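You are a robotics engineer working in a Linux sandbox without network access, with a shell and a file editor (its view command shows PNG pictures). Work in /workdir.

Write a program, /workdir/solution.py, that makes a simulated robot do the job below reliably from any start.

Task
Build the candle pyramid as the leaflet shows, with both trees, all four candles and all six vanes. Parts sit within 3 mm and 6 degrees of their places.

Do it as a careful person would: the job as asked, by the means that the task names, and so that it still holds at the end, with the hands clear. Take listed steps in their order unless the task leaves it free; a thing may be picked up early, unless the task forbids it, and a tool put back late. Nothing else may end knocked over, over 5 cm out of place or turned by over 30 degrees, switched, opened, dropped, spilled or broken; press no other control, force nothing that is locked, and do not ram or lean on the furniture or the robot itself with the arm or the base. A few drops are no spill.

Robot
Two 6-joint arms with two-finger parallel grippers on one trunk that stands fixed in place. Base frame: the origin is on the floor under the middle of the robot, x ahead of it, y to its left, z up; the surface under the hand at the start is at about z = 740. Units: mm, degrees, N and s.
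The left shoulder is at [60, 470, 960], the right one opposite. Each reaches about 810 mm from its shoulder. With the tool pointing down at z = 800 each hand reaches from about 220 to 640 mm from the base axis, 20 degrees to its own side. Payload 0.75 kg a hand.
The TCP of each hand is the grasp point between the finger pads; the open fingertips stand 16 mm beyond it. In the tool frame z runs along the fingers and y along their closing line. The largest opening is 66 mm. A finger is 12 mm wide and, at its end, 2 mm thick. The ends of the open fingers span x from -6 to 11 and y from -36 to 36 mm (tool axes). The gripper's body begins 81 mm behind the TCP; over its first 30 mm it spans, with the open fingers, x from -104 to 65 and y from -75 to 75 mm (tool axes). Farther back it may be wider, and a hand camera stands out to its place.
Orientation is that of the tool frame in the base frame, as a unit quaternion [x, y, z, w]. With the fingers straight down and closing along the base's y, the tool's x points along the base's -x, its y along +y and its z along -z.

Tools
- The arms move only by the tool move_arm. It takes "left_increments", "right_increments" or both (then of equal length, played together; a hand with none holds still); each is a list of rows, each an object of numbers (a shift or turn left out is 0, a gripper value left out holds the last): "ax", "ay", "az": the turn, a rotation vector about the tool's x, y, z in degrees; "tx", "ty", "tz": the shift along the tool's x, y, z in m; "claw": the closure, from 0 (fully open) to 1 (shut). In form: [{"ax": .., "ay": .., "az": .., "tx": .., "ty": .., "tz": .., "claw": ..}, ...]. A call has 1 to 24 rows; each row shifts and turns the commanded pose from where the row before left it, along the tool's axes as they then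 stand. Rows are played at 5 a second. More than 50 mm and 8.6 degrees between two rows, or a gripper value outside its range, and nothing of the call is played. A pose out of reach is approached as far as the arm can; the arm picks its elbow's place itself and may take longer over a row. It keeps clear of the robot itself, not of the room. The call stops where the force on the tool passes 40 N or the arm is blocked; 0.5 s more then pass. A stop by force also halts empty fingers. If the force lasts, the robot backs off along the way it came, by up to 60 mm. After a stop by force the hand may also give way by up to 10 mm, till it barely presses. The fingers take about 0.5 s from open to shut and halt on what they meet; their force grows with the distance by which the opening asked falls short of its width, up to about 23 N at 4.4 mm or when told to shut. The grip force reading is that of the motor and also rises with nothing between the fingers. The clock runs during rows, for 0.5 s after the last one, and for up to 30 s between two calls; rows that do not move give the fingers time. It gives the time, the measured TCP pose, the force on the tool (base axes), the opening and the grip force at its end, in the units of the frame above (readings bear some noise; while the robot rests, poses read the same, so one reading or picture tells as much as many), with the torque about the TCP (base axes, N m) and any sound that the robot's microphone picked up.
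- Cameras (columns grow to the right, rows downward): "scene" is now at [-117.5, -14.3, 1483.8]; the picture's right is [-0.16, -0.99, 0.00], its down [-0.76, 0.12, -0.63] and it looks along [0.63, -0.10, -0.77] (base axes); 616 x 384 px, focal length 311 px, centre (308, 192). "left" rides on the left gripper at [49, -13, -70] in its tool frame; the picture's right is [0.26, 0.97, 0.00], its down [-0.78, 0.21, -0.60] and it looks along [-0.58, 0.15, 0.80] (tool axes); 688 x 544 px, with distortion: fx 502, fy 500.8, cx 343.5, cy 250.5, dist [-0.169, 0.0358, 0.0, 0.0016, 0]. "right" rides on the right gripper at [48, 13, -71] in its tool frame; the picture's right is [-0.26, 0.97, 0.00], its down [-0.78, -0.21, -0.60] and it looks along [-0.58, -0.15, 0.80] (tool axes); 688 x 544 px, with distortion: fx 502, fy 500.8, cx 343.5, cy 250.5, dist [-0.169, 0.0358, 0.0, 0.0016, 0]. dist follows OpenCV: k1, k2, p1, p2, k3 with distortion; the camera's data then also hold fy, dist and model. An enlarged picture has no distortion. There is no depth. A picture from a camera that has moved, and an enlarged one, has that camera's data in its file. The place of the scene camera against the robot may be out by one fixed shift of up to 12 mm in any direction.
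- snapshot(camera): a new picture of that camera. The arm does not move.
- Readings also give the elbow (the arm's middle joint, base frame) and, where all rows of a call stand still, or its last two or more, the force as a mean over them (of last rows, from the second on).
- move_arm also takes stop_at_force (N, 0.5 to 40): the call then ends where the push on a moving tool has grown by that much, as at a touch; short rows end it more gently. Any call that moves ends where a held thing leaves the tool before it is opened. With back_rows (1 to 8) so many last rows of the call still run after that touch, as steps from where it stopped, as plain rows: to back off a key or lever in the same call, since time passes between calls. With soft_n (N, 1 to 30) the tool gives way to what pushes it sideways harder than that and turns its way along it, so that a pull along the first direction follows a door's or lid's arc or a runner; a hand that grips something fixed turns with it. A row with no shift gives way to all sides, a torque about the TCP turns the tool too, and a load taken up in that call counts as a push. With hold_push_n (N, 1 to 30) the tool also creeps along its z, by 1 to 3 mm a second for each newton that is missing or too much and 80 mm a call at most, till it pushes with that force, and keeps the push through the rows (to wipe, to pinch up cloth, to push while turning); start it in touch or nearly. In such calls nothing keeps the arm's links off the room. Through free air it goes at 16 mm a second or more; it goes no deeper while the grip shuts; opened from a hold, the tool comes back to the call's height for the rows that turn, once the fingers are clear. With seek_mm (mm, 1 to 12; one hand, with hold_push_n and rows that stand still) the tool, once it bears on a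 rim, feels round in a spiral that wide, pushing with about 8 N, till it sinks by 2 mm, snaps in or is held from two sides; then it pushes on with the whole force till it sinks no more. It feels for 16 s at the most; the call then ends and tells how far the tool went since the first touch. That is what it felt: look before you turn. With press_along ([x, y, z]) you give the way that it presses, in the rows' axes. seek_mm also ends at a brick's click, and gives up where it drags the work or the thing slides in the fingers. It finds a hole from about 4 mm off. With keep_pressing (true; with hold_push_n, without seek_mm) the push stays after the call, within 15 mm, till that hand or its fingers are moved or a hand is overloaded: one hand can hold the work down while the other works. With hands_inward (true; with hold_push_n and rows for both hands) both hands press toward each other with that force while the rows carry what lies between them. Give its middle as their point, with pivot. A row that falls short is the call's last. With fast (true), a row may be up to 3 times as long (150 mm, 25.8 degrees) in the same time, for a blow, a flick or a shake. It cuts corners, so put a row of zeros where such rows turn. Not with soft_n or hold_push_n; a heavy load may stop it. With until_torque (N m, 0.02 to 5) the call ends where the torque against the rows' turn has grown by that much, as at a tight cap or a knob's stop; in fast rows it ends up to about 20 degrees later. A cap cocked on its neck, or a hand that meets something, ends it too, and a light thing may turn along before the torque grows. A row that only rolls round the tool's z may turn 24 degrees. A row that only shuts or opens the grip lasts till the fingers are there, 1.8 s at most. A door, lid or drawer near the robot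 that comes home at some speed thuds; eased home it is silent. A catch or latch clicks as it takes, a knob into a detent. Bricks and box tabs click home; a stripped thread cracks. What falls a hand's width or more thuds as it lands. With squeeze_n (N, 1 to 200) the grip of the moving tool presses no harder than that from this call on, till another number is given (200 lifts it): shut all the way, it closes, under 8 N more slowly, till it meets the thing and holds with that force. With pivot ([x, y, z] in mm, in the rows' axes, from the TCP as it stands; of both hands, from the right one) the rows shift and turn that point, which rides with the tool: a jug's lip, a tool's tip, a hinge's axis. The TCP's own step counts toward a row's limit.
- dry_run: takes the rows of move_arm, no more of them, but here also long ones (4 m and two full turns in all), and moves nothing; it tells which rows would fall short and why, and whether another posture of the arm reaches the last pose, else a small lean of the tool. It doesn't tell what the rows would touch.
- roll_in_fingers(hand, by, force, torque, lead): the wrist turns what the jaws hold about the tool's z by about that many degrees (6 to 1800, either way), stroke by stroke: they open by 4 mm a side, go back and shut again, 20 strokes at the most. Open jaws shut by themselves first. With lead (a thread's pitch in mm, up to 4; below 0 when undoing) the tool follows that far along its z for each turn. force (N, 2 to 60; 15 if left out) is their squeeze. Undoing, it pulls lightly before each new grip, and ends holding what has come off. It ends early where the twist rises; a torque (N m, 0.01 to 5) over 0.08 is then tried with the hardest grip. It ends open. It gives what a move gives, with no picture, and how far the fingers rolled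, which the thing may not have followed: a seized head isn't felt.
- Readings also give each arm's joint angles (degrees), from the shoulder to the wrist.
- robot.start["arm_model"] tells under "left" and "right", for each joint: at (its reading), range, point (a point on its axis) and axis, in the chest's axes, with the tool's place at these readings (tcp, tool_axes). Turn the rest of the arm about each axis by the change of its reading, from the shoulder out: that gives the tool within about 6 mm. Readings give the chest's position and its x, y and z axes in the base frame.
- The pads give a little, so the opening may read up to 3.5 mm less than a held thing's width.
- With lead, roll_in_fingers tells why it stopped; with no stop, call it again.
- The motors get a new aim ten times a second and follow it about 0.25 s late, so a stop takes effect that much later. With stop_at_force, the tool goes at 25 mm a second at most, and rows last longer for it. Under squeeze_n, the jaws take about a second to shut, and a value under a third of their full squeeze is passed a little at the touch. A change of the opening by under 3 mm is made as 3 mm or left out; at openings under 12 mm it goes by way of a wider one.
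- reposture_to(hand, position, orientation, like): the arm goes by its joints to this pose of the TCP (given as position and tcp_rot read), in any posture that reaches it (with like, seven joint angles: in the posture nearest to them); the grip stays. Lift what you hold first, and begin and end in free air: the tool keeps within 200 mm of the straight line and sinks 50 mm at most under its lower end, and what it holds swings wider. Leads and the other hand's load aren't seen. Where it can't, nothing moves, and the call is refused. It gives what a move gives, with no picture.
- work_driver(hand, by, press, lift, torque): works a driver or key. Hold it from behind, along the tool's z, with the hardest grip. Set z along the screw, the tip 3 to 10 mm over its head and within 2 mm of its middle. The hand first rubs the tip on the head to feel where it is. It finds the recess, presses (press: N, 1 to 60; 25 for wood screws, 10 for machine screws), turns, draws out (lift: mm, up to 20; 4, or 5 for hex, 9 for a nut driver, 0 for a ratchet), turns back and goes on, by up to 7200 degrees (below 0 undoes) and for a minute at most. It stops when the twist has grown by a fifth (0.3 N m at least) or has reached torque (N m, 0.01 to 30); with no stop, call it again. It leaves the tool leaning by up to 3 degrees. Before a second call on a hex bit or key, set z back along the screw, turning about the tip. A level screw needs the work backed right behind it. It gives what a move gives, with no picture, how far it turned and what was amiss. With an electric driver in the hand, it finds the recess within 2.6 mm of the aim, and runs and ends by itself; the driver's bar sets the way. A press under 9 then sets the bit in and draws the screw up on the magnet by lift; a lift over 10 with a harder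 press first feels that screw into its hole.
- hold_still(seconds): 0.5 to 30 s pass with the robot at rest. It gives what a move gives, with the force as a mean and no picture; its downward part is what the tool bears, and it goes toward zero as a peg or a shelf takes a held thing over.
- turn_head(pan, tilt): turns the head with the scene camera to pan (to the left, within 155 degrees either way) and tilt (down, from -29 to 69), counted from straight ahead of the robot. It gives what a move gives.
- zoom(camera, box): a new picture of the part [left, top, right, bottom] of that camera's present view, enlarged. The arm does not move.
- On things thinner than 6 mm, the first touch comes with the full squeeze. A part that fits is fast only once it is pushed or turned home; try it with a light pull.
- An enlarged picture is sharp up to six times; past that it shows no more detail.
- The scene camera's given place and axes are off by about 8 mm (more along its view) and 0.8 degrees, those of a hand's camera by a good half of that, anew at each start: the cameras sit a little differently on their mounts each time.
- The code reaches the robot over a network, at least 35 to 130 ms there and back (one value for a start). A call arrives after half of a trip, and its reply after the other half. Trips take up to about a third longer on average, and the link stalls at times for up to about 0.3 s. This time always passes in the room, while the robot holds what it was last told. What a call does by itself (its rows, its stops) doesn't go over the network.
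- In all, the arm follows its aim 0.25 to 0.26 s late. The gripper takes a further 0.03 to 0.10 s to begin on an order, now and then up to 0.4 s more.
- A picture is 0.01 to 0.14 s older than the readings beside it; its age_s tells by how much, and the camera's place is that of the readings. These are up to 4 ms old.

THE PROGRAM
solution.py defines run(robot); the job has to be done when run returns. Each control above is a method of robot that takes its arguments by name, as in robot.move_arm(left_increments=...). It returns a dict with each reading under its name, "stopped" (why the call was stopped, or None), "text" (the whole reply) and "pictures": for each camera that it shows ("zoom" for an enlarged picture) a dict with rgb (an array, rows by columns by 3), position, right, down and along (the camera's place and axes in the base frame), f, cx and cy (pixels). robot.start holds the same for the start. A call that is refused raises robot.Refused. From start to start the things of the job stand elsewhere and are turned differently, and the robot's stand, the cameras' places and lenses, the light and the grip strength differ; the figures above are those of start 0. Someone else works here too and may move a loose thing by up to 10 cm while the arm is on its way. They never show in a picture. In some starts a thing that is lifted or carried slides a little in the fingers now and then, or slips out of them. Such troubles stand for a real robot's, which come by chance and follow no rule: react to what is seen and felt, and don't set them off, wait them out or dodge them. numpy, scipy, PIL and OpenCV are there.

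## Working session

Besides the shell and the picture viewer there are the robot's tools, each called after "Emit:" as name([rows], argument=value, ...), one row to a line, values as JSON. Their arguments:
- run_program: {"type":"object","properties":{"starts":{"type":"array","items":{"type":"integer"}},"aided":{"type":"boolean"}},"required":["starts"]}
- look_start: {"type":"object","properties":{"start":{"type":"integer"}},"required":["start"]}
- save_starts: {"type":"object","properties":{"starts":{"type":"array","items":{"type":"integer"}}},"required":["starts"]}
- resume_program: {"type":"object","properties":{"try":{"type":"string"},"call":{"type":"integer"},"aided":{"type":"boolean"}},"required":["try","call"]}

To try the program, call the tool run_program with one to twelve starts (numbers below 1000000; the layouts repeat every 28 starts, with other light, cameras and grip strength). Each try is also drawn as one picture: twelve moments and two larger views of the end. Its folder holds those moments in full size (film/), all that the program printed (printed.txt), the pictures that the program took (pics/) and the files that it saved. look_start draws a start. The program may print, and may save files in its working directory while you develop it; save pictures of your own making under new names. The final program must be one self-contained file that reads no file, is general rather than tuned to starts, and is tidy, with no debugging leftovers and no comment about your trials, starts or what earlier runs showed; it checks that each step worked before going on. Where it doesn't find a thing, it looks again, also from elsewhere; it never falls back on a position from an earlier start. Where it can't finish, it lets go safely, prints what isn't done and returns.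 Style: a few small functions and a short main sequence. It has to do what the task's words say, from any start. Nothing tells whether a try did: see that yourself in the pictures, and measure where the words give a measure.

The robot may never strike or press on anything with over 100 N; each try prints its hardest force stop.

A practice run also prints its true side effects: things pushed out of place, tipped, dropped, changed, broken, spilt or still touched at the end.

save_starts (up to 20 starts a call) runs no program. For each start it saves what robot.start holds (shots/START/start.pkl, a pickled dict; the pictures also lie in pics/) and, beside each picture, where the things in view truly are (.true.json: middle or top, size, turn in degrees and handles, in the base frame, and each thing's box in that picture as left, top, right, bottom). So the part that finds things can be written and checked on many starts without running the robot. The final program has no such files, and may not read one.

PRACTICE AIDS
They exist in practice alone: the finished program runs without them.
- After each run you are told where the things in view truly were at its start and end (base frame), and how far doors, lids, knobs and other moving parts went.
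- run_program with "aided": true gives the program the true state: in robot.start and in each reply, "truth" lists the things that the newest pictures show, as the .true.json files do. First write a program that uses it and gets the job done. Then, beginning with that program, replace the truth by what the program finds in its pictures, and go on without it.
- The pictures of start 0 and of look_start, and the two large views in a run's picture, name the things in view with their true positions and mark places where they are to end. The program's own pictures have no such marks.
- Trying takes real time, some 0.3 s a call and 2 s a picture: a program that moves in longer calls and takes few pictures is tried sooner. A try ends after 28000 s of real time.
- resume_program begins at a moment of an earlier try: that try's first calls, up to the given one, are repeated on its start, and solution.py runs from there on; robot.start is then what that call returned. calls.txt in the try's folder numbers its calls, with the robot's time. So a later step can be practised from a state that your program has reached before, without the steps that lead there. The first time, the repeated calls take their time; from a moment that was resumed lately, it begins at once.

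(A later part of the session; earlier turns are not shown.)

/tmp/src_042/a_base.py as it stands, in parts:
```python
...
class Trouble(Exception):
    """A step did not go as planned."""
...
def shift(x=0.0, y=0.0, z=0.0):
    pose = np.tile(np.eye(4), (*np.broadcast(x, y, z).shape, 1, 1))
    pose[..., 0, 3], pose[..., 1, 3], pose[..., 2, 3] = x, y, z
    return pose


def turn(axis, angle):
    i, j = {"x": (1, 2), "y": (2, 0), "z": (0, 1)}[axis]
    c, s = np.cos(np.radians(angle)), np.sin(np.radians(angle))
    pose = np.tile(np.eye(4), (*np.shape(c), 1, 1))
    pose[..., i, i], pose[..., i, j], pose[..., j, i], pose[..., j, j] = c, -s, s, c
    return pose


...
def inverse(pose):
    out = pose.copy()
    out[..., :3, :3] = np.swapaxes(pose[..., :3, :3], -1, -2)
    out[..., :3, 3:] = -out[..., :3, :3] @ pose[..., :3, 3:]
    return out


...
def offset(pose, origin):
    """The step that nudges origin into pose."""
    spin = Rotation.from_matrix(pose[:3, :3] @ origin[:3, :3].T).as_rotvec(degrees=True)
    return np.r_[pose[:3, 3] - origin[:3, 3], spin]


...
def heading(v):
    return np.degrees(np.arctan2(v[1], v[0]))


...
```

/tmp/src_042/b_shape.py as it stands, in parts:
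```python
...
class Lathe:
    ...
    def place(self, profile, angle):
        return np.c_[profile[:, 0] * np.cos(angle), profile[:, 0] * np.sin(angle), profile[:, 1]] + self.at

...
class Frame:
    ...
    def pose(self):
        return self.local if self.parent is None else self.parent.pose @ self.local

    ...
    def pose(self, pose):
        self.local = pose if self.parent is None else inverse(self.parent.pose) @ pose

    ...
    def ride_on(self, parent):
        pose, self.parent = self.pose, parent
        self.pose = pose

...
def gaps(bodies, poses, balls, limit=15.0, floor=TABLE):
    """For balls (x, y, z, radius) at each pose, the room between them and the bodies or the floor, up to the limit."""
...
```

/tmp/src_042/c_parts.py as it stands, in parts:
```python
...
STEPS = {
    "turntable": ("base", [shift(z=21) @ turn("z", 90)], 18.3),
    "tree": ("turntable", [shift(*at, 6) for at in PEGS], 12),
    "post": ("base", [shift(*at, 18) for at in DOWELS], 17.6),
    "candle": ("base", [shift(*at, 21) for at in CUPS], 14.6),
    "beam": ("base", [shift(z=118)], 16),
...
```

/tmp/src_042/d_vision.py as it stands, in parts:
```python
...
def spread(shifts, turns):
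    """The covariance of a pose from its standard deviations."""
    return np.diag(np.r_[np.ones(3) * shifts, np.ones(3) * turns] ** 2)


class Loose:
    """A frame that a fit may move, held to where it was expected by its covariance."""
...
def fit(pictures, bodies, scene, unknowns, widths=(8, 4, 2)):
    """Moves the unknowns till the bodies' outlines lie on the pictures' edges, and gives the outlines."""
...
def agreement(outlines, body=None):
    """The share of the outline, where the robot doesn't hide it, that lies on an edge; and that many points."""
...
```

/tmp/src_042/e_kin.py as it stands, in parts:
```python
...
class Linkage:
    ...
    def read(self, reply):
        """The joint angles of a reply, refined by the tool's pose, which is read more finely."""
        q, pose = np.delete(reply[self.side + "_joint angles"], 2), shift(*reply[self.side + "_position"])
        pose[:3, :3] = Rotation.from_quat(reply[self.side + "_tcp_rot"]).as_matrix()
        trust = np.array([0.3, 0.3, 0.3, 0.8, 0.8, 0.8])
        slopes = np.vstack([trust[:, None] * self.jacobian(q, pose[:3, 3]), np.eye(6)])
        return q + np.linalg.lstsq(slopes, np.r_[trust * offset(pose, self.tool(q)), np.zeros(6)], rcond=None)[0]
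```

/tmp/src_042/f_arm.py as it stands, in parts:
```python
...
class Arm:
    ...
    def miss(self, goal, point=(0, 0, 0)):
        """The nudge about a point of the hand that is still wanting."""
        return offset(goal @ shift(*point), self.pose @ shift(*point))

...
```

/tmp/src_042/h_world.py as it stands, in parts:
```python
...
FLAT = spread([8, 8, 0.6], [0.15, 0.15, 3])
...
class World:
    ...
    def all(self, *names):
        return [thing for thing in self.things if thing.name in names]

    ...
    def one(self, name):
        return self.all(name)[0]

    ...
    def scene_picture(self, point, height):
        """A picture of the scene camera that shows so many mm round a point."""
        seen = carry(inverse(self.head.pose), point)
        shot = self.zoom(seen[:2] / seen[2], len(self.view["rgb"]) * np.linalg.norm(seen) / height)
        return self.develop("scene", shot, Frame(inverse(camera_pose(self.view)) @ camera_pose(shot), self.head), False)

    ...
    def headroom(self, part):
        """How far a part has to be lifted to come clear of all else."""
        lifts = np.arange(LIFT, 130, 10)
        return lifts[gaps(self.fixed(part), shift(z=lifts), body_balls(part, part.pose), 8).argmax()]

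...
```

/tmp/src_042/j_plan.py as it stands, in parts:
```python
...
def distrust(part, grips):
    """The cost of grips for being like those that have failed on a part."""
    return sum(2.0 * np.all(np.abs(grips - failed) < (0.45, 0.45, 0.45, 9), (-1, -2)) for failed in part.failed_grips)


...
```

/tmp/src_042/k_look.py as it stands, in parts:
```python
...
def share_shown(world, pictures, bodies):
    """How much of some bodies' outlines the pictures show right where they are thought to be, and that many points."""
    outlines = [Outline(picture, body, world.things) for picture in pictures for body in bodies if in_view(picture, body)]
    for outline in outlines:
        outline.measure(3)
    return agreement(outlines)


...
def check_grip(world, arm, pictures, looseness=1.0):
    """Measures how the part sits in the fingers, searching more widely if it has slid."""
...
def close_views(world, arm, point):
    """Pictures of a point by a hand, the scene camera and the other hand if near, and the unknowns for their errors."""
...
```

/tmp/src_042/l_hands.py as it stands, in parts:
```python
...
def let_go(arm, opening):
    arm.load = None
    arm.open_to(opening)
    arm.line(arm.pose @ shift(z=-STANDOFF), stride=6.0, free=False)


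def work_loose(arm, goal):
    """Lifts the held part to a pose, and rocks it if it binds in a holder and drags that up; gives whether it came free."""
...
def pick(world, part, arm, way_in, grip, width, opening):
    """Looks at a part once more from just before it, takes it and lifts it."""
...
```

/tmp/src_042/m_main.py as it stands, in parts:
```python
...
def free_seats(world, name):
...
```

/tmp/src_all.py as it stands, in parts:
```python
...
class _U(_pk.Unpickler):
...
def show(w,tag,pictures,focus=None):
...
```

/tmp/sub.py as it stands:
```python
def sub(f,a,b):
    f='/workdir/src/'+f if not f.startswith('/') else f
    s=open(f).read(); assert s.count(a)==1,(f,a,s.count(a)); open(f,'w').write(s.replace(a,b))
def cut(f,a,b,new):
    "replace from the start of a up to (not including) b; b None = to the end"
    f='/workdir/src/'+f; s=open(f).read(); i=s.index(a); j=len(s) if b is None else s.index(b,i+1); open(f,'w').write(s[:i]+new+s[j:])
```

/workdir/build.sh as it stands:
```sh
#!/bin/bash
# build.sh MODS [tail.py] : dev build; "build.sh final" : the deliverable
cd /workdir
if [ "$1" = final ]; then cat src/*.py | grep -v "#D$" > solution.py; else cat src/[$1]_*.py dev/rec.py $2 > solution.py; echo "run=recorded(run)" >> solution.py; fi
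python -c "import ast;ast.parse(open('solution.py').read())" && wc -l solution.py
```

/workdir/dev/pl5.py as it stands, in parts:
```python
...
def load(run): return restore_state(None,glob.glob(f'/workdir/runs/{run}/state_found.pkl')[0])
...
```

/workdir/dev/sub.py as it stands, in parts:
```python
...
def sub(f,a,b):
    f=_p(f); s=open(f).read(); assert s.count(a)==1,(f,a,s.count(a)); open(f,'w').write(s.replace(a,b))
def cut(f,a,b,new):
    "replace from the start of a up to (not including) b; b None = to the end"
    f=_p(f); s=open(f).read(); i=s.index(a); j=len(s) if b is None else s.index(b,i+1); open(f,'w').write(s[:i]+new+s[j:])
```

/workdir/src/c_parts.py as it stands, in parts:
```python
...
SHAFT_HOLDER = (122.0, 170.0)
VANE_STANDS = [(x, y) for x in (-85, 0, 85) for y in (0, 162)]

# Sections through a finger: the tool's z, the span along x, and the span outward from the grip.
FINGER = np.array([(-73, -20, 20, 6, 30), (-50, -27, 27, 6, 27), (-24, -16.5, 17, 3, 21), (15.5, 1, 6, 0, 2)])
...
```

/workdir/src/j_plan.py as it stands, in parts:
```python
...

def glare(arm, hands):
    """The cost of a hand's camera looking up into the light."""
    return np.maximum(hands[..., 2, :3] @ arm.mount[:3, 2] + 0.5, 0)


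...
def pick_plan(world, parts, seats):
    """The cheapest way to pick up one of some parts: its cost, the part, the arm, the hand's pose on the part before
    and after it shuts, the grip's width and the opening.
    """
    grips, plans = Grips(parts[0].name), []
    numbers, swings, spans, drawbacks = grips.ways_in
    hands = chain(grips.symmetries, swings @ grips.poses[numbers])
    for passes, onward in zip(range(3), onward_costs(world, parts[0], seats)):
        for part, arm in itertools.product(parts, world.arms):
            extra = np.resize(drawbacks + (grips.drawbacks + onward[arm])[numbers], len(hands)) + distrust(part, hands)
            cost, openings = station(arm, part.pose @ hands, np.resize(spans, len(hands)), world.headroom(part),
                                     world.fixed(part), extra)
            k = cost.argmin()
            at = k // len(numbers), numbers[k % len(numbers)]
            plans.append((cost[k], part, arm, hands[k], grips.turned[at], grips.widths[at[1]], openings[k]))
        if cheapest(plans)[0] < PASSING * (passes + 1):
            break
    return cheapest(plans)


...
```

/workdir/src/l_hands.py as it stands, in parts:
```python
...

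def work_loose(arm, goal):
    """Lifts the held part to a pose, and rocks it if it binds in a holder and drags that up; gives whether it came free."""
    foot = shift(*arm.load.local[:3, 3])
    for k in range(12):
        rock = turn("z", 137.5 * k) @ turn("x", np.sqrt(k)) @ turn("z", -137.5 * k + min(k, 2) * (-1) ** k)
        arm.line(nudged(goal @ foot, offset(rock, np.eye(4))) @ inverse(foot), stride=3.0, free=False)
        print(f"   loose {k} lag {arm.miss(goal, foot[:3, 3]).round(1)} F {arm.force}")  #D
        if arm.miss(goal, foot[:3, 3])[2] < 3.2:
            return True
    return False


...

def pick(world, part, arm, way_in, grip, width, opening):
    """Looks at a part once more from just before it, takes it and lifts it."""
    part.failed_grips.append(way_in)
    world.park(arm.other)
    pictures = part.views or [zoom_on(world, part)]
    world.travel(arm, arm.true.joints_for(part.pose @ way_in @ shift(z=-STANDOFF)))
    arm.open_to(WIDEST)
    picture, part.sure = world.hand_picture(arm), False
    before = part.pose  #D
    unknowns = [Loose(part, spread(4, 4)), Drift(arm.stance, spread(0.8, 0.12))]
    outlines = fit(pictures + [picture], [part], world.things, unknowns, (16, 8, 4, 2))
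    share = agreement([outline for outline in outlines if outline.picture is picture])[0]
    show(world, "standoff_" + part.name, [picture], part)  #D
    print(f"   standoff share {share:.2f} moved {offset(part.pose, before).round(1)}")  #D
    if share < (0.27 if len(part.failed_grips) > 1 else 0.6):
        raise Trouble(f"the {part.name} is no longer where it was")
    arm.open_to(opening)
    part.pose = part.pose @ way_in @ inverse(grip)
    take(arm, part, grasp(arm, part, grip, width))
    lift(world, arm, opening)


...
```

```bash
cd /workdir; ls runs/042_start152/ov | grep -n "jpg" | awk -F: '{print $2}' | awk -F_ '$1>=715 && $1<=900' | tr '\n' ' '; cat dev/of.py | head -40; cat dev/ovs.py; sed -n 1,135p src/k_look.py
```

```text
0715_locate_vane.jpg 0719_locate_vane.jpg 0723_locate_vane.jpg 0727_locate_vane.jpg 0731_locate_vane.jpg 0735_locate_vane.jpg 0738_standoff_vane.jpg 0751_grip_vane.jpg 0758_aim_vane.jpg 0758_grip_vane.jpg 0774_aim_vane.jpg 0774_grip_vane.jpg 0780_seated_vane.jpg 0784_standoff_vane.jpg 0798_grip_vane.jpg 0804_aim_vane.jpg 0804_grip_vane.jpg 0820_aim_vane.jpg 0820_grip_vane.jpg 0826_seated_vane.jpg 0830_standoff_vane.jpg 0841_grip_vane.jpg 0849_aim_vane.jpg 0849_grip_vane.jpg 0865_aim_vane.jpg 0865_grip_vane.jpg 0871_seated_vane.jpg 0877_standoff_vane.jpg 0898_grip_vane.jpg "offline: current source + saved situations"
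import glob,sys,os,time,pickle,json
from PIL import Image
exec(compile(''.join(open(f).read() for f in sorted(glob.glob('/workdir/src/*.py')))+open('/workdir/dev/rec.py').read(),'/tmp/src_all.py','exec'),globals())
open('/tmp/src_all.py','w').write(''.join(open(f).read() for f in sorted(glob.glob('/workdir/src/*.py')))+open('/workdir/dev/rec.py').read())
_show=show
def show(*a,**k): pass
def sit(pat):
    return _U(open(sorted(glob.glob('/workdir/runs/'+pat+'*.pkl'))[0],'rb')).load()
def truth(s): return [t for t in (lambda j: j if isinstance(j,list) else j['things'])(json.load(open(f'/workdir/shots/{s%28}/pics/000_scene.true.json')))]
def draw(pic,outlines,scale=1,crop=None,gain=1.3):
    im=np.clip(pic.rgb*gain,0,255).astype(np.uint8)
    if scale!=1: im=cv2.resize(im,None,fx=scale,fy=scale,interpolation=cv2.INTER_CUBIC)
    allp=[]
    for o in outlines:
        if o.picture is not pic: continue
        px=o.pixels(); allp.append(px); lim=np.hypot(1.1,0.3*pic.scale(o.body.centre))
        for p,mm,ww,h in zip(px,o.misses(),o.weight,o.hidden):
            c=(0,255,0) if ww>0 and abs(mm)<lim else (255,255,0) if h else (255,0,255) if ww==0 else (0,160,255)
            q=np.rint((p+0.5)*scale-0.5).astype(int)
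            if 0<=q[0]<im.shape[1]-1 and 0<=q[1]<im.shape[0]-1: im[q[1]:q[1]+2,q[0]:q[0]+2]=c
    if crop and allp:
        P=np.vstack(allp)*scale; a=np.maximum(P.min(0)-crop,0).astype(int); b=(P.max(0)+crop).astype(int); im=im[a[1]:b[1],a[0]:b[0]]
    return im
def sheet(ims,out='/workdir/pics/a.png',width=1900,maxh=1200):
    x=y=h=0; pos=[]
    for im in ims:
        if x+im.shape[1]>width and x: x=0;y+=h;h=0
        pos.append((x,y)); x+=im.shape[1]+2; h=max(h,im.shape[0]+2)
    W=max(p[0]+i.shape[1] for p,i in zip(pos,ims)); M=Image.new('RGB',(W,y+h))
    for p,i in zip(pos,ims): M.paste(Image.fromarray(i),p)
    if M.height>maxh: M=M.resize((int(M.width*maxh/M.height),maxh),Image.LANCZOS)
    M.save(out)
"ovs.py RUNGLOB PATTERN... : sheet of overlay jpgs"
import sys,glob,numpy as np
from PIL import Image,ImageDraw
fs=[f for p in sys.argv[2:] for f in sorted(glob.glob(f'/workdir/runs/{sys.argv[1]}*/ov/{p}*.jpg'))]
ims=[Image.open(f) for f in fs]; k=1 if len(ims)<3 else .75
ims=[i.resize((int(i.width*k),int(i.height*k)),Image.LANCZOS) for i in ims]
x=y=0; pos=[]
for i in ims:
    if x and x+i.width>2100: x=0;y+=i.height+2
    pos.append((x,y)); x+=i.width+4
M=Image.new('RGB',(max(p[0]+i.width for p,i in zip(pos,ims)),y+ims[0].height))
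for p,i,f in zip(pos,ims,fs): ImageDraw.Draw(i).text((3,3),f.split('/')[-1],fill=(255,255,0)); M.paste(i,p)
M.save('/workdir/pics/a.png'); print(len(fs),M.size)


# ---------------------------------------------------------------- looking closely

IN_FINGERS = spread([2.5, 0.5, 2.5], [1.2, 6, 1.2])
SLIPS = chain(shift(np.arange(-10, 11, 5)), shift(z=np.arange(-5, 21, 5)), turn("y", np.arange(-96, 97, 8)))
ROLLS = shift(z=6.6) @ turn("x", [-45, -33, -22, -11, 11, 22, 33, 45]) @ shift(z=-6.6)
ON_CARRIER = spread([1, 1, 0.2], [0.4, 0.4, 4])
IN_SEAT = spread([1.5, 1.5, 3], [2, 2, 4])


def zoom_on(world, part):
    return world.scene_picture(part.centre, 3.2 * part.radius + 60)


def turn_to(world, point, distance, eyes=(), left_out=None, ahead=()):
    """Turns a free hand's camera to a point, from another side than some eyes; gives that arm, if any."""
    sides, options = np.array([world.head.position, *eyes]) - point, []
    busy = [body for arm in world.holders() for body in arm.stance.bodies] + list(ahead)
    for arm in (arm for arm in world.arms if arm.load is None):
        joints = viewpoints(arm, point, distance, world.fixed() + busy, 45 if busy else 30)
        places = (arm.true.tool(joints) @ arm.mount)[:, :3, 3]
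        cost = awkwardness(joints) + np.abs(joints - arm.joints).mean(1) / 60 + np.linalg.norm(point - arm.true.shoulder[:3, 3]) / 150
        cost += 3 * screened(world.fixed(left_out) + busy, point, places)
        cost -= angle_between((places - point)[:, None], sides).min(1, initial=55) / 20
        options += [(cost.min(), arm, joints[cost.argmin()])] if len(cost) else []
    if not options:
        return None
    _, arm, joints = cheapest(options)
    if not busy:
        world.park(arm.other)
    world.travel(arm, joints)
    arm.open_to(WIDEST)
    return arm


def look_at(world, point, distance, earlier=(), left_out=None):
    """A picture of a point by a free hand, from a side that the earlier pictures did not see; a list of one or none."""
    arm = turn_to(world, point, distance, [picture.camera.position for picture in earlier], left_out)
    return [world.hand_picture(arm)] if arm else []


def watch(world, arm, point, poses=()):
    """Brings the free hand's camera to bear on a point near the held part, clear of the holding hand's next poses."""
    ahead = [body for pose in poses for body in gripper_bodies(WIDEST, Frame(pose))]
    for distance in (220, 300):
        if turn_to(world, point, distance, [arm.stance.camera.position], arm.load, ahead):
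            break


def locate(world, part):
    """Looks at a loose part from several sides till its pose is sure, and forgets it if it isn't there."""
    part.views = [zoom_on(world, part)]
    for _ in range(3):
        part.views += look_at(world, part.centre, 240, part.views, part)
        share = identify(world, part, part.views)
        show(world, "locate_" + part.name, part.views, part)  #D
        part.sure = share > 0.72
        if part.sure or share < 0.25:
            break
    if share < 0.45:
        world.forget(part)


def make_sure(world, name):
    """Looks closely at the loose parts of a kind whose pose is in doubt; gives those that are left."""
    for part in world.loose(name):
        if not part.sure:
            locate(world, part)
    return world.loose(name)


def share_shown(world, pictures, bodies):
    """How much of some bodies' outlines the pictures show right where they are thought to be, and that many points."""
    outlines = [Outline(picture, body, world.things) for picture in pictures for body in bodies if in_view(picture, body)]
    for outline in outlines:
        outline.measure(3)
    return agreement(outlines)


def follow_fixture(world, picture, body):
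    """Finds the base or a board again if it was moved, with all that it carries."""
    riders = world.riders(body)
    if share_shown(world, [picture], riders)[0] < 0.4:
        search = Search(picture, world.fixed(*riders)[:-1], 3, world.top)
        tried = [(share_shown(world, [picture], riders)[1] * 1.3, body.pose)]
        for _, body.pose in search.poses(body, body.pose @ turn("z", np.arange(-40, 41, 4)), body.position, 150, 3):
            tried.append((agreement(fit([picture], riders, world.things, [Loose(body, FLAT)], (14, 8, 4, 2)))[1], body.pose))
        print(f"   fixture {body.name} {[round(t[0]) for t in tried]} moved {offset(best(tried)[1], tried[0][1]).round(1)}")  #D
        body.pose = best(tried)[1]


def follow_rotor(world, hub):
    """Finds how far the seated hub has spun, and which of its slots hold vanes."""
    pictures, home = [world.scene_picture(hub.centre, 320)], hub.pose
    for vane in world.riders(hub) + world.loose("vane"):
        if vane.name == "vane" and vane.centre[2] > hub.position[2]:
            world.forget(vane)
    vanes = [world.add("vane", slot, hub) for slot in SLOTS]
    follow_spin(world, hub, pictures)
    for vane, slot in zip(vanes, SLOTS):
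        vane.seat = Frame(slot, hub)
        if agreement(fit(pictures, [vane], world.things, [Loose(vane, IN_SEAT)], (9, 5, 3, 2)))[0] < 0.55:
            world.forget(vane)
    print(f"   rotor holds {len(world.riders(hub)) - 1}")  #D
    if world.riders(hub) == [hub]:
        hub.pose = home


def take_stock(world):
    """Looks the table over: follows the fixtures, forgets parts that are gone and finds those that are missing."""
    for arm in world.arms:
        world.park(arm)
    picture = world.survey()
    for body in world.all("base", "rack", "tray"):
        follow_fixture(world, picture, body)
    for hub in (hub for hub in world.all("hub") if hub.seat is not None):
        follow_rotor(world, hub)
    for part in world.loose(*STEPS):
        area = Search(picture, world.fixed(part)[:-1], 2).match(part, part.pose, 2)[0]
        share = share_shown(world, [picture], [part])[0]
        print(f"   stock {part.name} area {area:.0f} share {share:.2f} at {part.centre.round()}") if share < 0.4 and part.sure else 0  #D
        part.sure &= share > 0.2
        if area < LOOKS[part.name][2] / 2 and share < 0.4:
            world.forget(part)
            print(f"   gone {part.name} {area:.0f} {share:.2f} at {part.centre.round()}")  #D
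    for name in LOOKS:
        find_parts(world, picture, name, COUNTS[name] - len(world.all(name)))
    show(world, "stock", [picture])  #D


def hunt(world, name):
    """Searches the table with the hands' cameras for a part that the scene camera does not find."""
    spots = [np.array([x, y, TABLE]) for x in (320, 480, 640) for y in (-600, -400, -200, 0, 200, 400, 600)]
    for spot in sorted(spots, key=lambda spot: np.linalg.norm(spot - world.one("base").position)):
```

```bash
cd /workdir; python dev/ovs.py 042_start152 0751_grip 0798_grip 0898_grip; sed -n 135,272p src/k_look.py
```

```text
3 (2044, 722)
    for spot in sorted(spots, key=lambda spot: np.linalg.norm(spot - world.one("base").position)):
        for picture in look_at(world, spot, 330) if inset(world.top, spot) > 0 else ():
            if find_parts(world, picture, name, 1) and make_sure(world, name):
                return
    raise Trouble(f"no {name} is in sight")


def in_fingers(arm, looseness):
    """The covariance of the held part's pose: it may slide and swivel between the pads."""
    spin = lever(arm.load.position - arm.stance.position) @ block_diag(*[arm.pose[:3, :3]] * 2)
    return looseness ** 2 * spin @ IN_FINGERS @ spin.T


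def check_grip(world, arm, pictures, looseness=1.0):
    """Measures how the part sits in the fingers, searching more widely if it has slid."""
    part, before = arm.load, arm.load.local
    arm.check_load()
    share = agreement(fit(pictures, [part], world.things, [Loose(part, in_fingers(arm, looseness))], (16, 9, 5, 3)))[0]
    if share < 0.65:
        searches = searches_for(world, part, pictures)
        slid = sorted(arm.pose @ SLIPS @ before, key=lambda pose: -sum(search.match(part, pose, 0)[0] for search in searches))
        poses = [part.pose, arm.pose @ before, *slid[:5], *(arm.pose @ before @ ROLLS if part.name == "vane" else ())]
        tried = [try_pose(world, part, pose, searches, in_fingers(arm, 1)) for pose in poses]
        _, share, part.pose = best(tried[:2] + [entry for entry in tried if entry[1] > 0.5])
    print(f"   in hand share {share:.2f} moved {offset(part.local @ inverse(before), np.eye(4)).round(1)} opening {arm.opening}")  #D
    show(world, "grip_" + part.name, pictures, part)  #D
    if share < 0.4:
        part.local = before
        raise Trouble(f"the {part.name} is not in the hand as it should be")


def follow_spin(world, carrier, pictures):
    """Finds how far the turntable or the hub has spun, with the parts that it carries."""
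    riders, home, tried = world.riders(carrier), carrier.pose, []
    for angles in (range(-24, 25, 8), [*range(-176, -24, 8), *range(32, 180, 8)]) if carrier.name in SPINNING else ():
        for angle in angles:
            carrier.pose = home @ turn("z", angle)
            share, hits = agreement(fit(pictures, riders, world.things, [Loose(carrier, ON_CARRIER)], (12, 5)))
            tried.append((hits * (1 if abs(angle) < 30 else 0.8) - 2 * np.sqrt(abs(angle)), share, carrier.pose))
        _, share, carrier.pose = best(tried)
        print(f"   spin {carrier.name} share {share:.2f} by {offset(carrier.pose, home)[5]:.0f}") if share < 0.6 or abs(offset(carrier.pose, home)[5]) > 8 else 0  #D
        if share > 0.6:
            break


def close_views(world, arm, point):
    """Pictures of a point by a hand, the scene camera and the other hand if near, and the unknowns for their errors."""
    pictures = [world.hand_picture(arm), world.scene_picture(point, 230)]
    errors = [Drift(arm.stance, spread(0.8, 0.12)), Loose(pictures[1].camera, spread(0.01, 0.08))]
    x, y, z = carry(inverse(arm.other.stance.camera.pose), point)
    if 2.5 * np.hypot(x, y) < z < 380:
        return pictures + [world.hand_picture(arm.other)], errors + [Drift(arm.other.stance, spread(0.8, 0.12))]
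    return pictures, errors


def aim(world, arm, seat):
    """Measures the held part against the thing that carries its seat."""
    part, carrier = arm.load, seat.parent
    before, was = arm.load.local, seat.pose  #D
    pictures, errors = close_views(world, arm, (part.centre + seat.position) / 2)
    looseness = 0.35 if len(pictures) < 3 else 1.0
    check_grip(world, arm, pictures, looseness)
    follow_spin(world, carrier, pictures)
    unknowns = [Loose(part, in_fingers(arm, looseness)), Loose(carrier, ON_CARRIER), *errors]
    pyramid = world.riders(world.one("base"))
    outlines = fit(pictures, [part] + pyramid, world.things, unknowns, (12, 6, 3))
    share = min(agreement([outline for outline in outlines if outline.body.rides_on(body)])[0] for body in (pyramid[0], carrier))
    if share < 0.33:
        raise Trouble("the pyramid is not where it was")
    outlines = fit(pictures, [part, carrier] + world.all(*GUIDES.get(part.name, ())), world.things, unknowns, (3, 2))
    show(world, "aim_" + part.name, pictures, part)  #D
    print(f"   aim all {share:.2f} share {agreement(outlines, part)[0]:.2f} carrier {agreement(outlines, carrier)[0]:.2f} in hand {offset(part.local @ inverse(before), np.eye(4)).round(1)} seat {offset(seat.pose, was).round(1)} drift {arm.stance.drift.round(1)}")  #D


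def misfit(part, seat):
    """How far a part is off a seat, turned the best way round, as a share of what is allowed."""
    offs = np.array([offset(pose, seat.pose) for pose in part.pose @ Grips(part.name).symmetries])
    twists = np.abs(offs[:, 5]) / 9 * (part.name in ("beam", "vane"))
    return np.max([np.linalg.norm(offs[:, :3], axis=1) / 2.6, np.linalg.norm(offs[:, 3:5], axis=1) / 5.5, twists], 0).min()


def rise(part, seat):
    return carry(inverse(seat.pose), part.position)[2]


def has_entered(part, seat):
    """Whether a part has gone into the mouth of a seat."""
    relative = inverse(seat.pose) @ part.pose
    highest = np.max(carry(relative, part.corners)[:, 2] - part.corners[:, 2])
    return np.hypot(*relative[:2, 3]) < 2.8 and -3 < highest < STEPS[part.name][2] - 3 and relative[2, 2] > 0.975


def in_slot(part, seat):
    """Whether a part is a vane in its slot, from which it would lift the hub if it were drawn out."""
    return part.name == "vane" and has_entered(part, seat)


def sticks(part, seat):
    return in_slot(part, seat) and rise(part, seat) > 2


def sits(part, seat):
    """Whether a part is in a seat; it is noted as seated or as loose accordingly."""
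    part.seat = seat if in_slot(part, seat) or misfit(part, seat) < 1 else None
    part.ride_on(part.seat and seat.parent)
    return part.seat is seat


def measure_seated(world, arm, part, seat):
    """Measures a part that is in its seat or nearly so; gives the share of its outline that was seen."""
    pictures, errors = close_views(world, arm, part.centre)
    follow_spin(world, seat.parent, pictures)
    follow_spin(world, part, pictures)
    unknowns = [Loose(part, IN_SEAT), Loose(seat.parent, ON_CARRIER), *errors]
    share = agreement(fit(pictures, world.riders(world.one("base")), world.things, unknowns, (14, 7, 3, 2)), part)[0]
    show(world, "seated_" + part.name, pictures, part)  #D
    print(f"   after release share {share:.2f} off seat {offset(part.pose, seat.pose).round(1)}")  #D
    return share


def inspect(world):
    """Looks at the pyramid from several sides; gives the parts that are not clearly seen in their seats."""
    base, pictures, doubtful = world.one("base"), [], []
    for _ in range(3):
        pictures += look_at(world, base.position + 90 * UP, 330, pictures)
    errors = [Drift(picture.camera.parent, spread(0.8, 0.12)) for picture in pictures]
    pictures.append(world.scene_picture(base.position + 90 * UP, 380))
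    for name in SPINNING:
        follow_spin(world, world.one(name), pictures)
    fit(pictures, world.riders(base), world.things, [*errors, Loose(pictures[-1].camera, spread(0.01, 0.08))], (8, 4, 2))
    for part in world.all(*STEPS):
        share, hits = agreement(fit(pictures, [part], world.things, [Loose(part, IN_SEAT)], (6, 3, 2)))
        print(f"   inspect {part.name} share {share:.2f} hits {hits} off {offset(part.pose, part.seat.pose).round(1)}")  #D
        if share < 0.3 or misfit(part, part.seat) > 1 or sticks(part, part.seat):
            doubtful.append(part)
    show(world, "inspect", pictures)  #D
    return doubtful
```

View /workdir/pics/a.png

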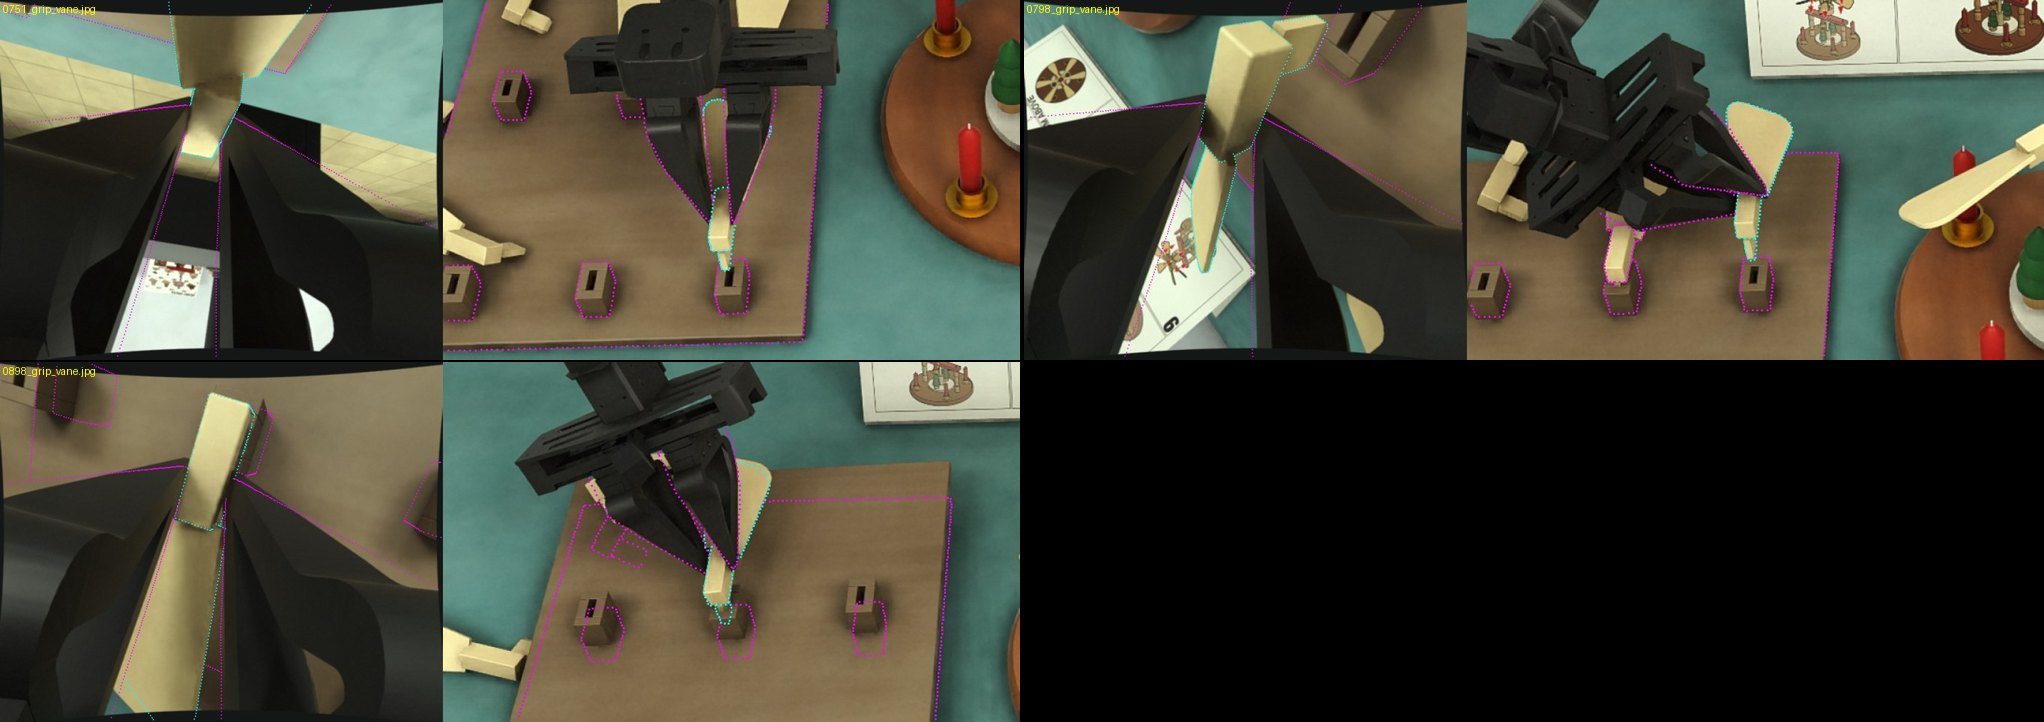

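```bash
cd /workdir/dev; grep -n "^FLAT" ../src/*; grep -n "def agreement" -A14 ../src/d_vision.py; grep -n "def scene_picture" -A16 ../src/h_world.py;  grep -n "def headroom" -A8 ../src/h_world.py; cat > stand.py <<'E'
exec(open('of.py').read())
for d in sorted(glob.glob('/workdir/runs/03[67]*')+glob.glob('/workdir/runs/042*')):
    fs=sorted(glob.glob(d+'/ov/*.pkl'))
    for k,f in enumerate(fs):
        if 'standoff_vane' not in f: continue
        w,pics,part=_U(open(f,'rb')).load()
        tray=w.one('tray'); rel=inverse(tray.pose)@part.pose
        if not (rel[2,2]>0.97 and abs(rel[2,3]-30)<4): continue
        o=offset(rel@turn('z',-90),np.eye(4)); loc=offset(inverse(tray.pose@turn('z',90))@part.pose,np.eye(4))
        line=f"{d[-12:]} {f.split('/')[-1][:4]} at {rel[:3,3].round(1)} roll/pitch/yaw {loc[3:].round(1)}"
        if k+1<len(fs) and 'grip_vane' in fs[k+1]:
            w,pics,part=_U(open(fs[k+1],'rb')).load(); tray=w.one('tray'); home=tray.pose
            s0=share_shown(w,pics[1:2],[tray])
            s=agreement(fit(pics[1:2],[tray],w.things,[Loose(tray,spread([3,3,0.1],[0.1,0.1,1.5]))],(16,8,4,2)))
            line+=f" | before {s0[0]:.2f} share {s[0]:.2f} hits {s[1]:.0f} moved {offset(tray.pose,home)[[0,1,5]].round(1)}"
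        print(line,flush=True)
E
python stand.py 2>&1 | sed -e 's/  */ /g' -e 's/\[ /[/g'
```

```text
../src/h_world.py:6:FLAT = spread([8, 8, 0.6], [0.15, 0.15, 3])
251:def agreement(outlines, body=None):
252-    """The share of the outline, where the robot doesn't hide it, that lies on an edge; and that many points."""
253-    hits = total = 0
254-    for outline in outlines:
255-        if body in (None, outline.body):
256-            limit = np.hypot(1.1, 0.3 * outline.picture.scale(outline.body.centre))
257-            close = (outline.weight > 0) & (np.abs(outline.misses()) < limit)
258-            hits, total = hits + close.sum(), total + (close | ~outline.hidden).sum()
259-    return hits / max(total, 1), hits
260-
261-
262-# ---------------------------------------------------------------- searching
263-
264-def silhouette(picture, solids, pose, shrink):
265-    """The polygon and material of each solid in a shrunken picture, the farthest first."""
80:    def scene_picture(self, point, height):
81-        """A picture of the scene camera that shows so many mm round a point."""
82-        seen = carry(inverse(self.head.pose), point)
83-        shot = self.zoom(seen[:2] / seen[2], len(self.view["rgb"]) * np.linalg.norm(seen) / height)
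84-        return self.develop("scene", shot, Frame(inverse(camera_pose(self.view)) @ camera_pose(shot), self.head), False)
85-
86-    def survey(self):
87-        """A sharp picture of the whole table, put together from enlarged ones."""
88-        def lens(f, cx, cy, **_):
89-            return np.array([[f, 0, cx - 0.5], [0, f, cy - 0.5], [0, 0, 1]])
90-
91-        whole = dict(f=1100.0, cx=1090.0, cy=370.0, rgb=np.zeros((720, 2180, 3), np.uint8))
92-        tiles = [self.zoom((u, v), 1250) for u in (-0.7, -0.235, 0.235, 0.7) for v in (-0.16, 0.13)]
93-        for shot in [self.shoot("scene"), *tiles]:
94-            warp = lens(**shot) @ (inverse(camera_pose(shot)) @ camera_pose(self.view))[:3, :3] @ np.linalg.inv(lens(**whole))
95-            cv2.warpPerspective(shot["rgb"], warp, (2180, 720), whole["rgb"], cv2.INTER_LINEAR | cv2.WARP_INVERSE_MAP,
96-                                cv2.BORDER_TRANSPARENT)
107:    def headroom(self, part):
108-        """How far a part has to be lifted to come clear of all else."""
109-        lifts = np.arange(LIFT, 130, 10)
110-        return lifts[gaps(self.fixed(part), shift(z=lifts), body_balls(part, part.pose), 8).argmax()]
111-
112-    def back_off(self, arm):
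113-        """Draws a hand that is close to something straight up or, if it is empty and that gives more room, back."""
114-        steps = np.linspace(0, 45 if arm.load is None else self.headroom(arm.load), 6)
115-        ways = np.stack([shift(z=steps) @ arm.pose, arm.pose @ shift(z=-steps)])
036_start102 0920 at [-84.9 1.1 29.8] roll/pitch/yaw [-0.6 1.9 0.1]
036_start102 0939 at [-85.1 1. 29.6] roll/pitch/yaw [-0.3 1.3 -3.2] | before 0.76 share 0.97 hits 36 moved [-0.3 -1.5 0.3]
036_start102 1001 at [0.3 0.5 30.3] roll/pitch/yaw [-0.5 2.1 0.2] | before 0.68 share 0.89 hits 48 moved [-0.6 -1.4 0.1]
036_start105 0905 at [-0. 0.8 30.1] roll/pitch/yaw [-0.6 2.1 -0. ] | before 0.93 share 0.73 hits 51 moved [-0.4 -0.9 -0.1]
036_start106 0795 at [9.3 82.5 28.4] roll/pitch/yaw [-10. 8.7 156.5] | before 0.84 share 0.83 hits 50 moved [-0.1 -0. 0.1]
036_start110 0925 at [-0.9 1. 29.4] roll/pitch/yaw [-0.5 1.4 3.1] | before 0.98 share 0.81 hits 54 moved [-0.3 -1.4 0.1]
037_start100 0732 at [-17.1 97.9 27.4] roll/pitch/yaw [-12.1 8.9 174.6] | before 0.96 share 0.96 hits 66 moved [-0. 0.2 -0.1]
037_start100 0776 at [-85.3 0.9 29.2] roll/pitch/yaw [-0.7 2.1 0. ] | before 0.42 share 1.00 hits 26 moved [-1.3 0.7 0.1]
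037_start101 0791 at [84.6 0.8 30.4] roll/pitch/yaw [-1.6 2.1 0.2] | before 0.93 share 0.88 hits 42 moved [0.2 -0.3 0.1]
037_start101 0878 at [-85.6 1.7 28.5] roll/pitch/yaw [-0.6 1.9 -0.1] | before 0.71 share 0.97 hits 32 moved [-1. -0.4 0.3]
037_start112 0822 at [122. 171.5 28.9] roll/pitch/yaw [-13.9 4.5 69.7] | before 0.96 share 0.92 hits 24 moved [-0.4 0. -0. ]
037_start112 1047 at [-0.1 161.8 31. ] roll/pitch/yaw [-0.4 2.1 -0.2] | before 0.96 share 1.00 hits 49 moved [-0.6 0.8 -0.1]
037_start113 1039 at [-1.5 1.4 27.3] roll/pitch/yaw [-1. 2.2 0.1] | before 0.85 share 0.68 hits 46 moved [-0.7 -0.5 -0.1]
037_start115 0851 at [-0.1 161.3 30.3] roll/pitch/yaw [-0.5 2.1 0. ] | before 0.38 share 1.00 hits 45 moved [-1.7 1. 0.3]
037_start124 0735 at [84.8 0.3 31. ] roll/pitch/yaw [-0.3 2.2 -0.1] | before 0.59 share 1.00 hits 57 moved [-1. 0.8 -0.1]
037_start124 0785 at [86.8 160.5 30.9] roll/pitch/yaw [-1. 0.7 2.6] | before 0.00 share 0.80 hits 12 moved [-0.1 7.2 -0.5]
037_start127 0784 at [84.7 161.2 30.9] roll/pitch/yaw [-0.6 2.1 0. ] | before 1.00 share 0.77 hits 20 moved [-0.6 -1.5 0.1]
042_start140 0896 at [-0.2 161.1 31. ] roll/pitch/yaw [0. 2.1 0. ] | before 0.63 share 0.95 hits 37 moved [-0.6 1.4 -0.3]
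042_start140 1024 at [121.9 171.6 28.7] roll/pitch/yaw [-14. 4.6 69.6] | before 0.76 share 0.86 hits 31 moved [-0.9 -0.1 0. ]
042_start141 0859 at [-1. 2. 29.] roll/pitch/yaw [-0.4 1.6 -0.1] | before 0.62 share 0.93 hits 37 moved [-2.1 1.8 -0.6]
042_start143 0815 at [0.4 159.9 31.4] roll/pitch/yaw [-0.5 2. -0. ] | before 0.52 share 0.97 hits 32 moved [-1.6 -0.1 0.2]
042_start144 0781 at [121.5 -29.3 27.8] roll/pitch/yaw [3.6 9.4 27.2] | before 1.00 share 1.00 hits 42 moved [0.1 0.1 0.1]
042_start144 0824 at [-0.2 0.9 29.7] roll/pitch/yaw [-0.5 2.3 0.1] | before 0.34 share 0.87 hits 41 moved [-2. 0.6 -0.2]
042_start145 0822 at [84.5 0.4 30.7] roll/pitch/yaw [-0.3 2.2 -0. ] | before 0.53 share 0.96 hits 50 moved [-1. 0.9 0.1]
042_start145 0870 at [84.5 161. 30.7] roll/pitch/yaw [-0.5 2. -0.1] | before 0.87 share 0.96 hits 23 moved [-1.7 1. -0.4]
042_start146 0901 at [-0.8 161.4 29.9] roll/pitch/yaw [-0.5 2. 0.1] | before 0.13 share 0.78 hits 31 moved [-2.1 0.2 0.2]
042_start152 0738 at [84.9 0.3 30.7] roll/pitch/yaw [-0.5 2.2 0. ] | before 1.00 share 0.98 hits 55 moved [-0.2 -0.2 0.2]
042_start152 0784 at [84.9 161. 31. ] roll/pitch/yaw [-0.5 2.2 -0. ] | before 0.94 share 0.79 hits 11 moved [-0.8 -1.7 -0.1]
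042_start152 0877 at [-0.1 160.7 31. ] roll/pitch/yaw [-0.6 2.2 -0. ] | before 0.00 share 0.36 hits 20 moved [-0.1 1.5 1.5]
042_start152 1440 at [61.1 147.3 31.7] roll/pitch/yaw [6.7 -5.5 -92.2] | before 0.47 share 0.47 hits 8 moved [-0.6 -0.1 -0.2]
042_start155 0813 at [84.1 161.2 31.2] roll/pitch/yaw [-3. 2.1 0.5] | before 0.68 share 0.86 hits 25 moved [-3.6 1.6 -0.4]
042_start158 1013 at [-87.5 1. 29. ] roll/pitch/yaw [-0.5 1.8 -0.3] | before 0.40 share 0.98 hits 62 moved [-0.8 1.9 -0.1]
042_start158 1185 at [-2.5 0.3 29.4] roll/pitch/yaw [-0.5 1.9 -0.3] | before 0.79 share 0.84 hits 73 moved [-0.4 0.8 -0.2]
```

```bash
cd /workdir/dev; cat sub.py; cat > e1.py <<'E'
from sub import *
cut('l_hands','def work_loose(','def pick(','''def rises(arm, goal, slack):
    """Lifts the hand to a pose; gives whether it gets there, or sags as under the weight of a board."""
    arm.line(goal, stride=3.0, free=False)
    print(f"   loose lag {arm.miss(goal).round(1)} F {arm.force}")  #D
    return arm.miss(goal)[2] < slack


def draw_out(world, arm, height):
    """Sets the held vane upright and draws it from its stand, at another slant each time it binds; gives whether it is out."""
    vane, tray = arm.load, world.one("tray")
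    tenon, upright = vane.local @ TENON, shift(*(vane.pose @ TENON)[:3, 3]) @ turn("z", heading(vane.pose[:, 0]))
    shown = share_at_rest(world, tray)
    for axis, angle in (("y", 0), ("y", -2), ("x", 2), ("x", -2), ("z", 3), ("z", -3), ("y", 2)):
        start = upright @ turn(axis, angle) @ inverse(tenon)
        print(f"   loose try {axis} {angle} turn {arm.miss(start).round(1)}")  #D
        arm.line(start, stride=3.0, free=False)
        if rises(arm, shift(z=13) @ start, 3.2) and rises(arm, shift(z=height) @ start, 5.0):
            if share_at_rest(world, tray) >= 0.6 * shown:
                return True
    arm.line(upright @ inverse(tenon), stride=3.0, free=False)
    return False


def lift(world, arm, opening):
    """Lifts a part that was just gripped; leaves a vane in its stand if it jams there."""
    part, height = arm.load, world.headroom(arm.load)
    if not in_stand(world, part):
        arm.line(shift(z=height) @ arm.pose, stride=4.0, free=False)
    elif not draw_out(world, arm, height):
        part.failed_grips.append(inverse(part.local))
        part.ride_on(None)
        let_go(arm, opening)
        raise Trouble("the vane jams in its stand")
    check_grip(world, arm, close_views(world, arm, part.centre)[0])


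''')
sub('k_look','def follow_rotor(','''def share_at_rest(world, board):
    """How much of a board's outline is seen flat on the table, within a few mm of its place."""
    pictures, home = [world.scene_picture(board.centre, 2 * board.radius)], board.pose
    share = agreement(fit(pictures, [board], world.things, [Loose(board, FLAT / 6)], (7, 4, 2)))[0]
    print(f"   loose board share {share:.2f} moved {offset(board.pose, home).round(1)}")  #D
    show(world, "board", pictures, board)  #D
    board.pose = home
    return share


def follow_rotor(''')
sub('j_plan','def glare(','''def in_stand(world, part):
    return part.name == "vane" and gaps(world.all("tray"), part.pose @ TENON, np.zeros((1, 4))) < -3


def wedging(world, part, widths):
    """The cost of grips by the edges for a vane in a stand, which they twist and wedge there."""
    return np.select([widths > 17, widths > 15], [2.5, np.inf]) if in_stand(world, part) else 0


def glare(''')
sub('j_plan','''            extra = np.resize(drawbacks + (grips.drawbacks + onward[arm])[numbers], len(hands)) + distrust(part, hands)
''','''            extra = drawbacks + wedging(world, part, spans) + (grips.drawbacks + onward[arm])[numbers]
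            extra = np.resize(extra, len(hands)) + distrust(part, hands)
''')
sub('c_parts','''VANE_STANDS = [(x, y) for x in (-85, 0, 85) for y in (0, 162)]
''','''VANE_STANDS = [(x, y) for x in (-85, 0, 85) for y in (0, 162)]
TENON = shift(z=-10)
''')
E
python e1.py; grep -n "class Body" -A30 ../src/b_shape.py; cat cfg.txt; cat t_seq.py; grep -n STATE ../runs/042_start15[25]/out.txt ../runs/042_start14[56]/out.txt | grep "hub\|vane"
```

```text
def _p(f): return f if f.startswith('/') else '/workdir/src/'+f+('' if f.endswith('.py') else '.py')
def sub(f,a,b):
    f=_p(f); s=open(f).read(); assert s.count(a)==1,(f,a,s.count(a)); open(f,'w').write(s.replace(a,b))
def cut(f,a,b,new):
    "replace from the start of a up to (not including) b; b None = to the end"
    f=_p(f); s=open(f).read(); i=s.index(a); j=len(s) if b is None else s.index(b,i+1); open(f,'w').write(s[:i]+new+s[j:])
149:class Body(Frame):
150-    """A frame with a shape."""
151-
152-    def __init__(self, name, solids, pose, parent=None):
153-        super().__init__(pose, parent)
154-        self.name, self.solids, self.seat, self.sure = name, solids, None, False
155-        self.views, self.failed_grips, self.setbacks, self.slides = [], [], 0, 0
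156-        self.corners = np.vstack([solid.corners for solid in solids])
157-        self.middle = (self.corners.min(0) + self.corners.max(0)) / 2
158-        self.radius = np.linalg.norm(self.corners - self.middle, axis=1).max() + 1
159-
160-    @property
161-    def centre(self):
162-        return carry(self.pose, self.middle)
163-
164-    def distance(self, points, limits):
165-        """How far points lie from the body, where that is under their limits."""
166-        points, found = carry(inverse(self.pose), points), np.full(len(points), np.inf)
167-        for solid in (solid for solid in self.solids if solid.material != HOLE):
168-            close = np.arange(len(points))
169-            for k in (2, 0, 1):
170-                a, b = solid.corners[:, k].min(), solid.corners[:, k].max()
171-                close = close[np.abs(points[close, k] - (a + b) / 2) < (b - a) / 2 + limits[close]]
172-            found[close] = np.minimum(found[close], solid.distance(points[close]))
173-        return found
174-
175-
176-def gaps(bodies, poses, balls, limit=15.0, floor=TABLE):
177-    """For balls (x, y, z, radius) at each pose, the room between them and the bodies or the floor, up to the limit."""
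178-    centres = carry(poses, balls[..., :3])
179-    radii = np.broadcast_to(balls[..., 3], centres.shape[:-1])
dict(until='none',states=[('037_start124','vane1'),('037_start127','vane5'),('037_start135','vane5'),('037_start103','vane4'),('037_start112','vane4')])
import os, glob
def run(robot):
    cfg=eval(open('/workdir/dev/cfg.txt').read())
    for a,b in cfg['states']:
        w=restore_state(robot,glob.glob(f"/workdir/runs/{a}*/state_{b}.pkl")[0])
        if all(np.abs(x.nominal.read(robot.start)-x.stance.joints).max()<.6 for x in w.arms): break
    else: raise KeyError('STATE MISMATCH')
    for t in w.things:
        for k,v in dict(failed_grips=[],setbacks=0,slides=0).items(): t.__dict__.setdefault(k,v)
    w.top=table_top(w.survey()) if cfg.get('top') else w.top
    try:
        for name in STEPS:
            if free_seats(w,name): complete(w,name)
            if name==cfg.get('until'): return
        print('doubtful',len(inspect(w)))
    finally: dump_state(w,'last')
../runs/042_start152/out.txt:409:STATE hub1 call 699
../runs/042_start152/out.txt:452:STATE vane1 call 780
../runs/042_start152/out.txt:487:STATE vane2 call 826
../runs/042_start152/out.txt:521:STATE vane3 call 871
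../runs/042_start152/out.txt:599:STATE vane4 call 984
../runs/042_start152/out.txt:684:STATE vane5 call 1118
../runs/042_start152/out.txt:811:STATE vane6 call 1483
../runs/042_start155/out.txt:432:STATE hub1 call 774
../runs/042_start155/out.txt:474:STATE vane1 call 854
../runs/042_start155/out.txt:502:STATE vane2 call 894
../runs/042_start155/out.txt:542:STATE vane3 call 960
../runs/042_start155/out.txt:580:STATE vane4 call 1022
../runs/042_start155/out.txt:614:STATE vane5 call 1064
../runs/042_start155/out.txt:671:STATE vane6 call 1151
../runs/042_start145/out.txt:485:STATE hub1 call 783
../runs/042_start145/out.txt:531:STATE vane1 call 866
../runs/042_start145/out.txt:563:STATE vane2 call 909
../runs/042_start145/out.txt:595:STATE vane3 call 953
../runs/042_start145/out.txt:669:STATE vane4 call 1068
../runs/042_start145/out.txt:720:STATE vane5 call 1156
../runs/042_start145/out.txt:759:STATE vane6 call 1206
../runs/042_start146/out.txt:399:STATE hub1 call 726
../runs/042_start146/out.txt:458:STATE vane1 call 850
../runs/042_start146/out.txt:491:STATE vane2 call 897
../runs/042_start146/out.txt:524:STATE vane3 call 941
../runs/042_start146/out.txt:574:STATE vane4 call 1022
../runs/042_start146/out.txt:615:STATE vane5 call 1083
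../runs/042_start146/out.txt:669:STATE vane6 call 1170
```

```bash
cd /workdir/dev; python - <<'E'
s=open('t_seq.py').read()
s=s.replace("""    try:
        for name in STEPS:""","""    if a in cfg.get('nowedge',()): globals()['wedging']=lambda *x: 0
    if cfg.get('more'):
        n0=len(free_seats(w,'vane')); fs=free_seats
        def fs2(world,name):
            r=fs(world,name)
            if name=='vane' and len(r)<=n0-cfg['more']: raise KeyError('enough')
            return r
        globals()['free_seats']=fs2
    try:
        for name in STEPS:""")
open('t_seq.py','w').write(s)
E
echo "dict(until='none',more=1,nowedge=['042_start152'],states=[('042_start152','vane3'),('042_start155','hub1'),('042_start146','vane2'),('042_start145','vane1')])" > cfg.txt; cd ..; ./build.sh a-m dev/t_seq.py
```

```text
2688 solution.py
```

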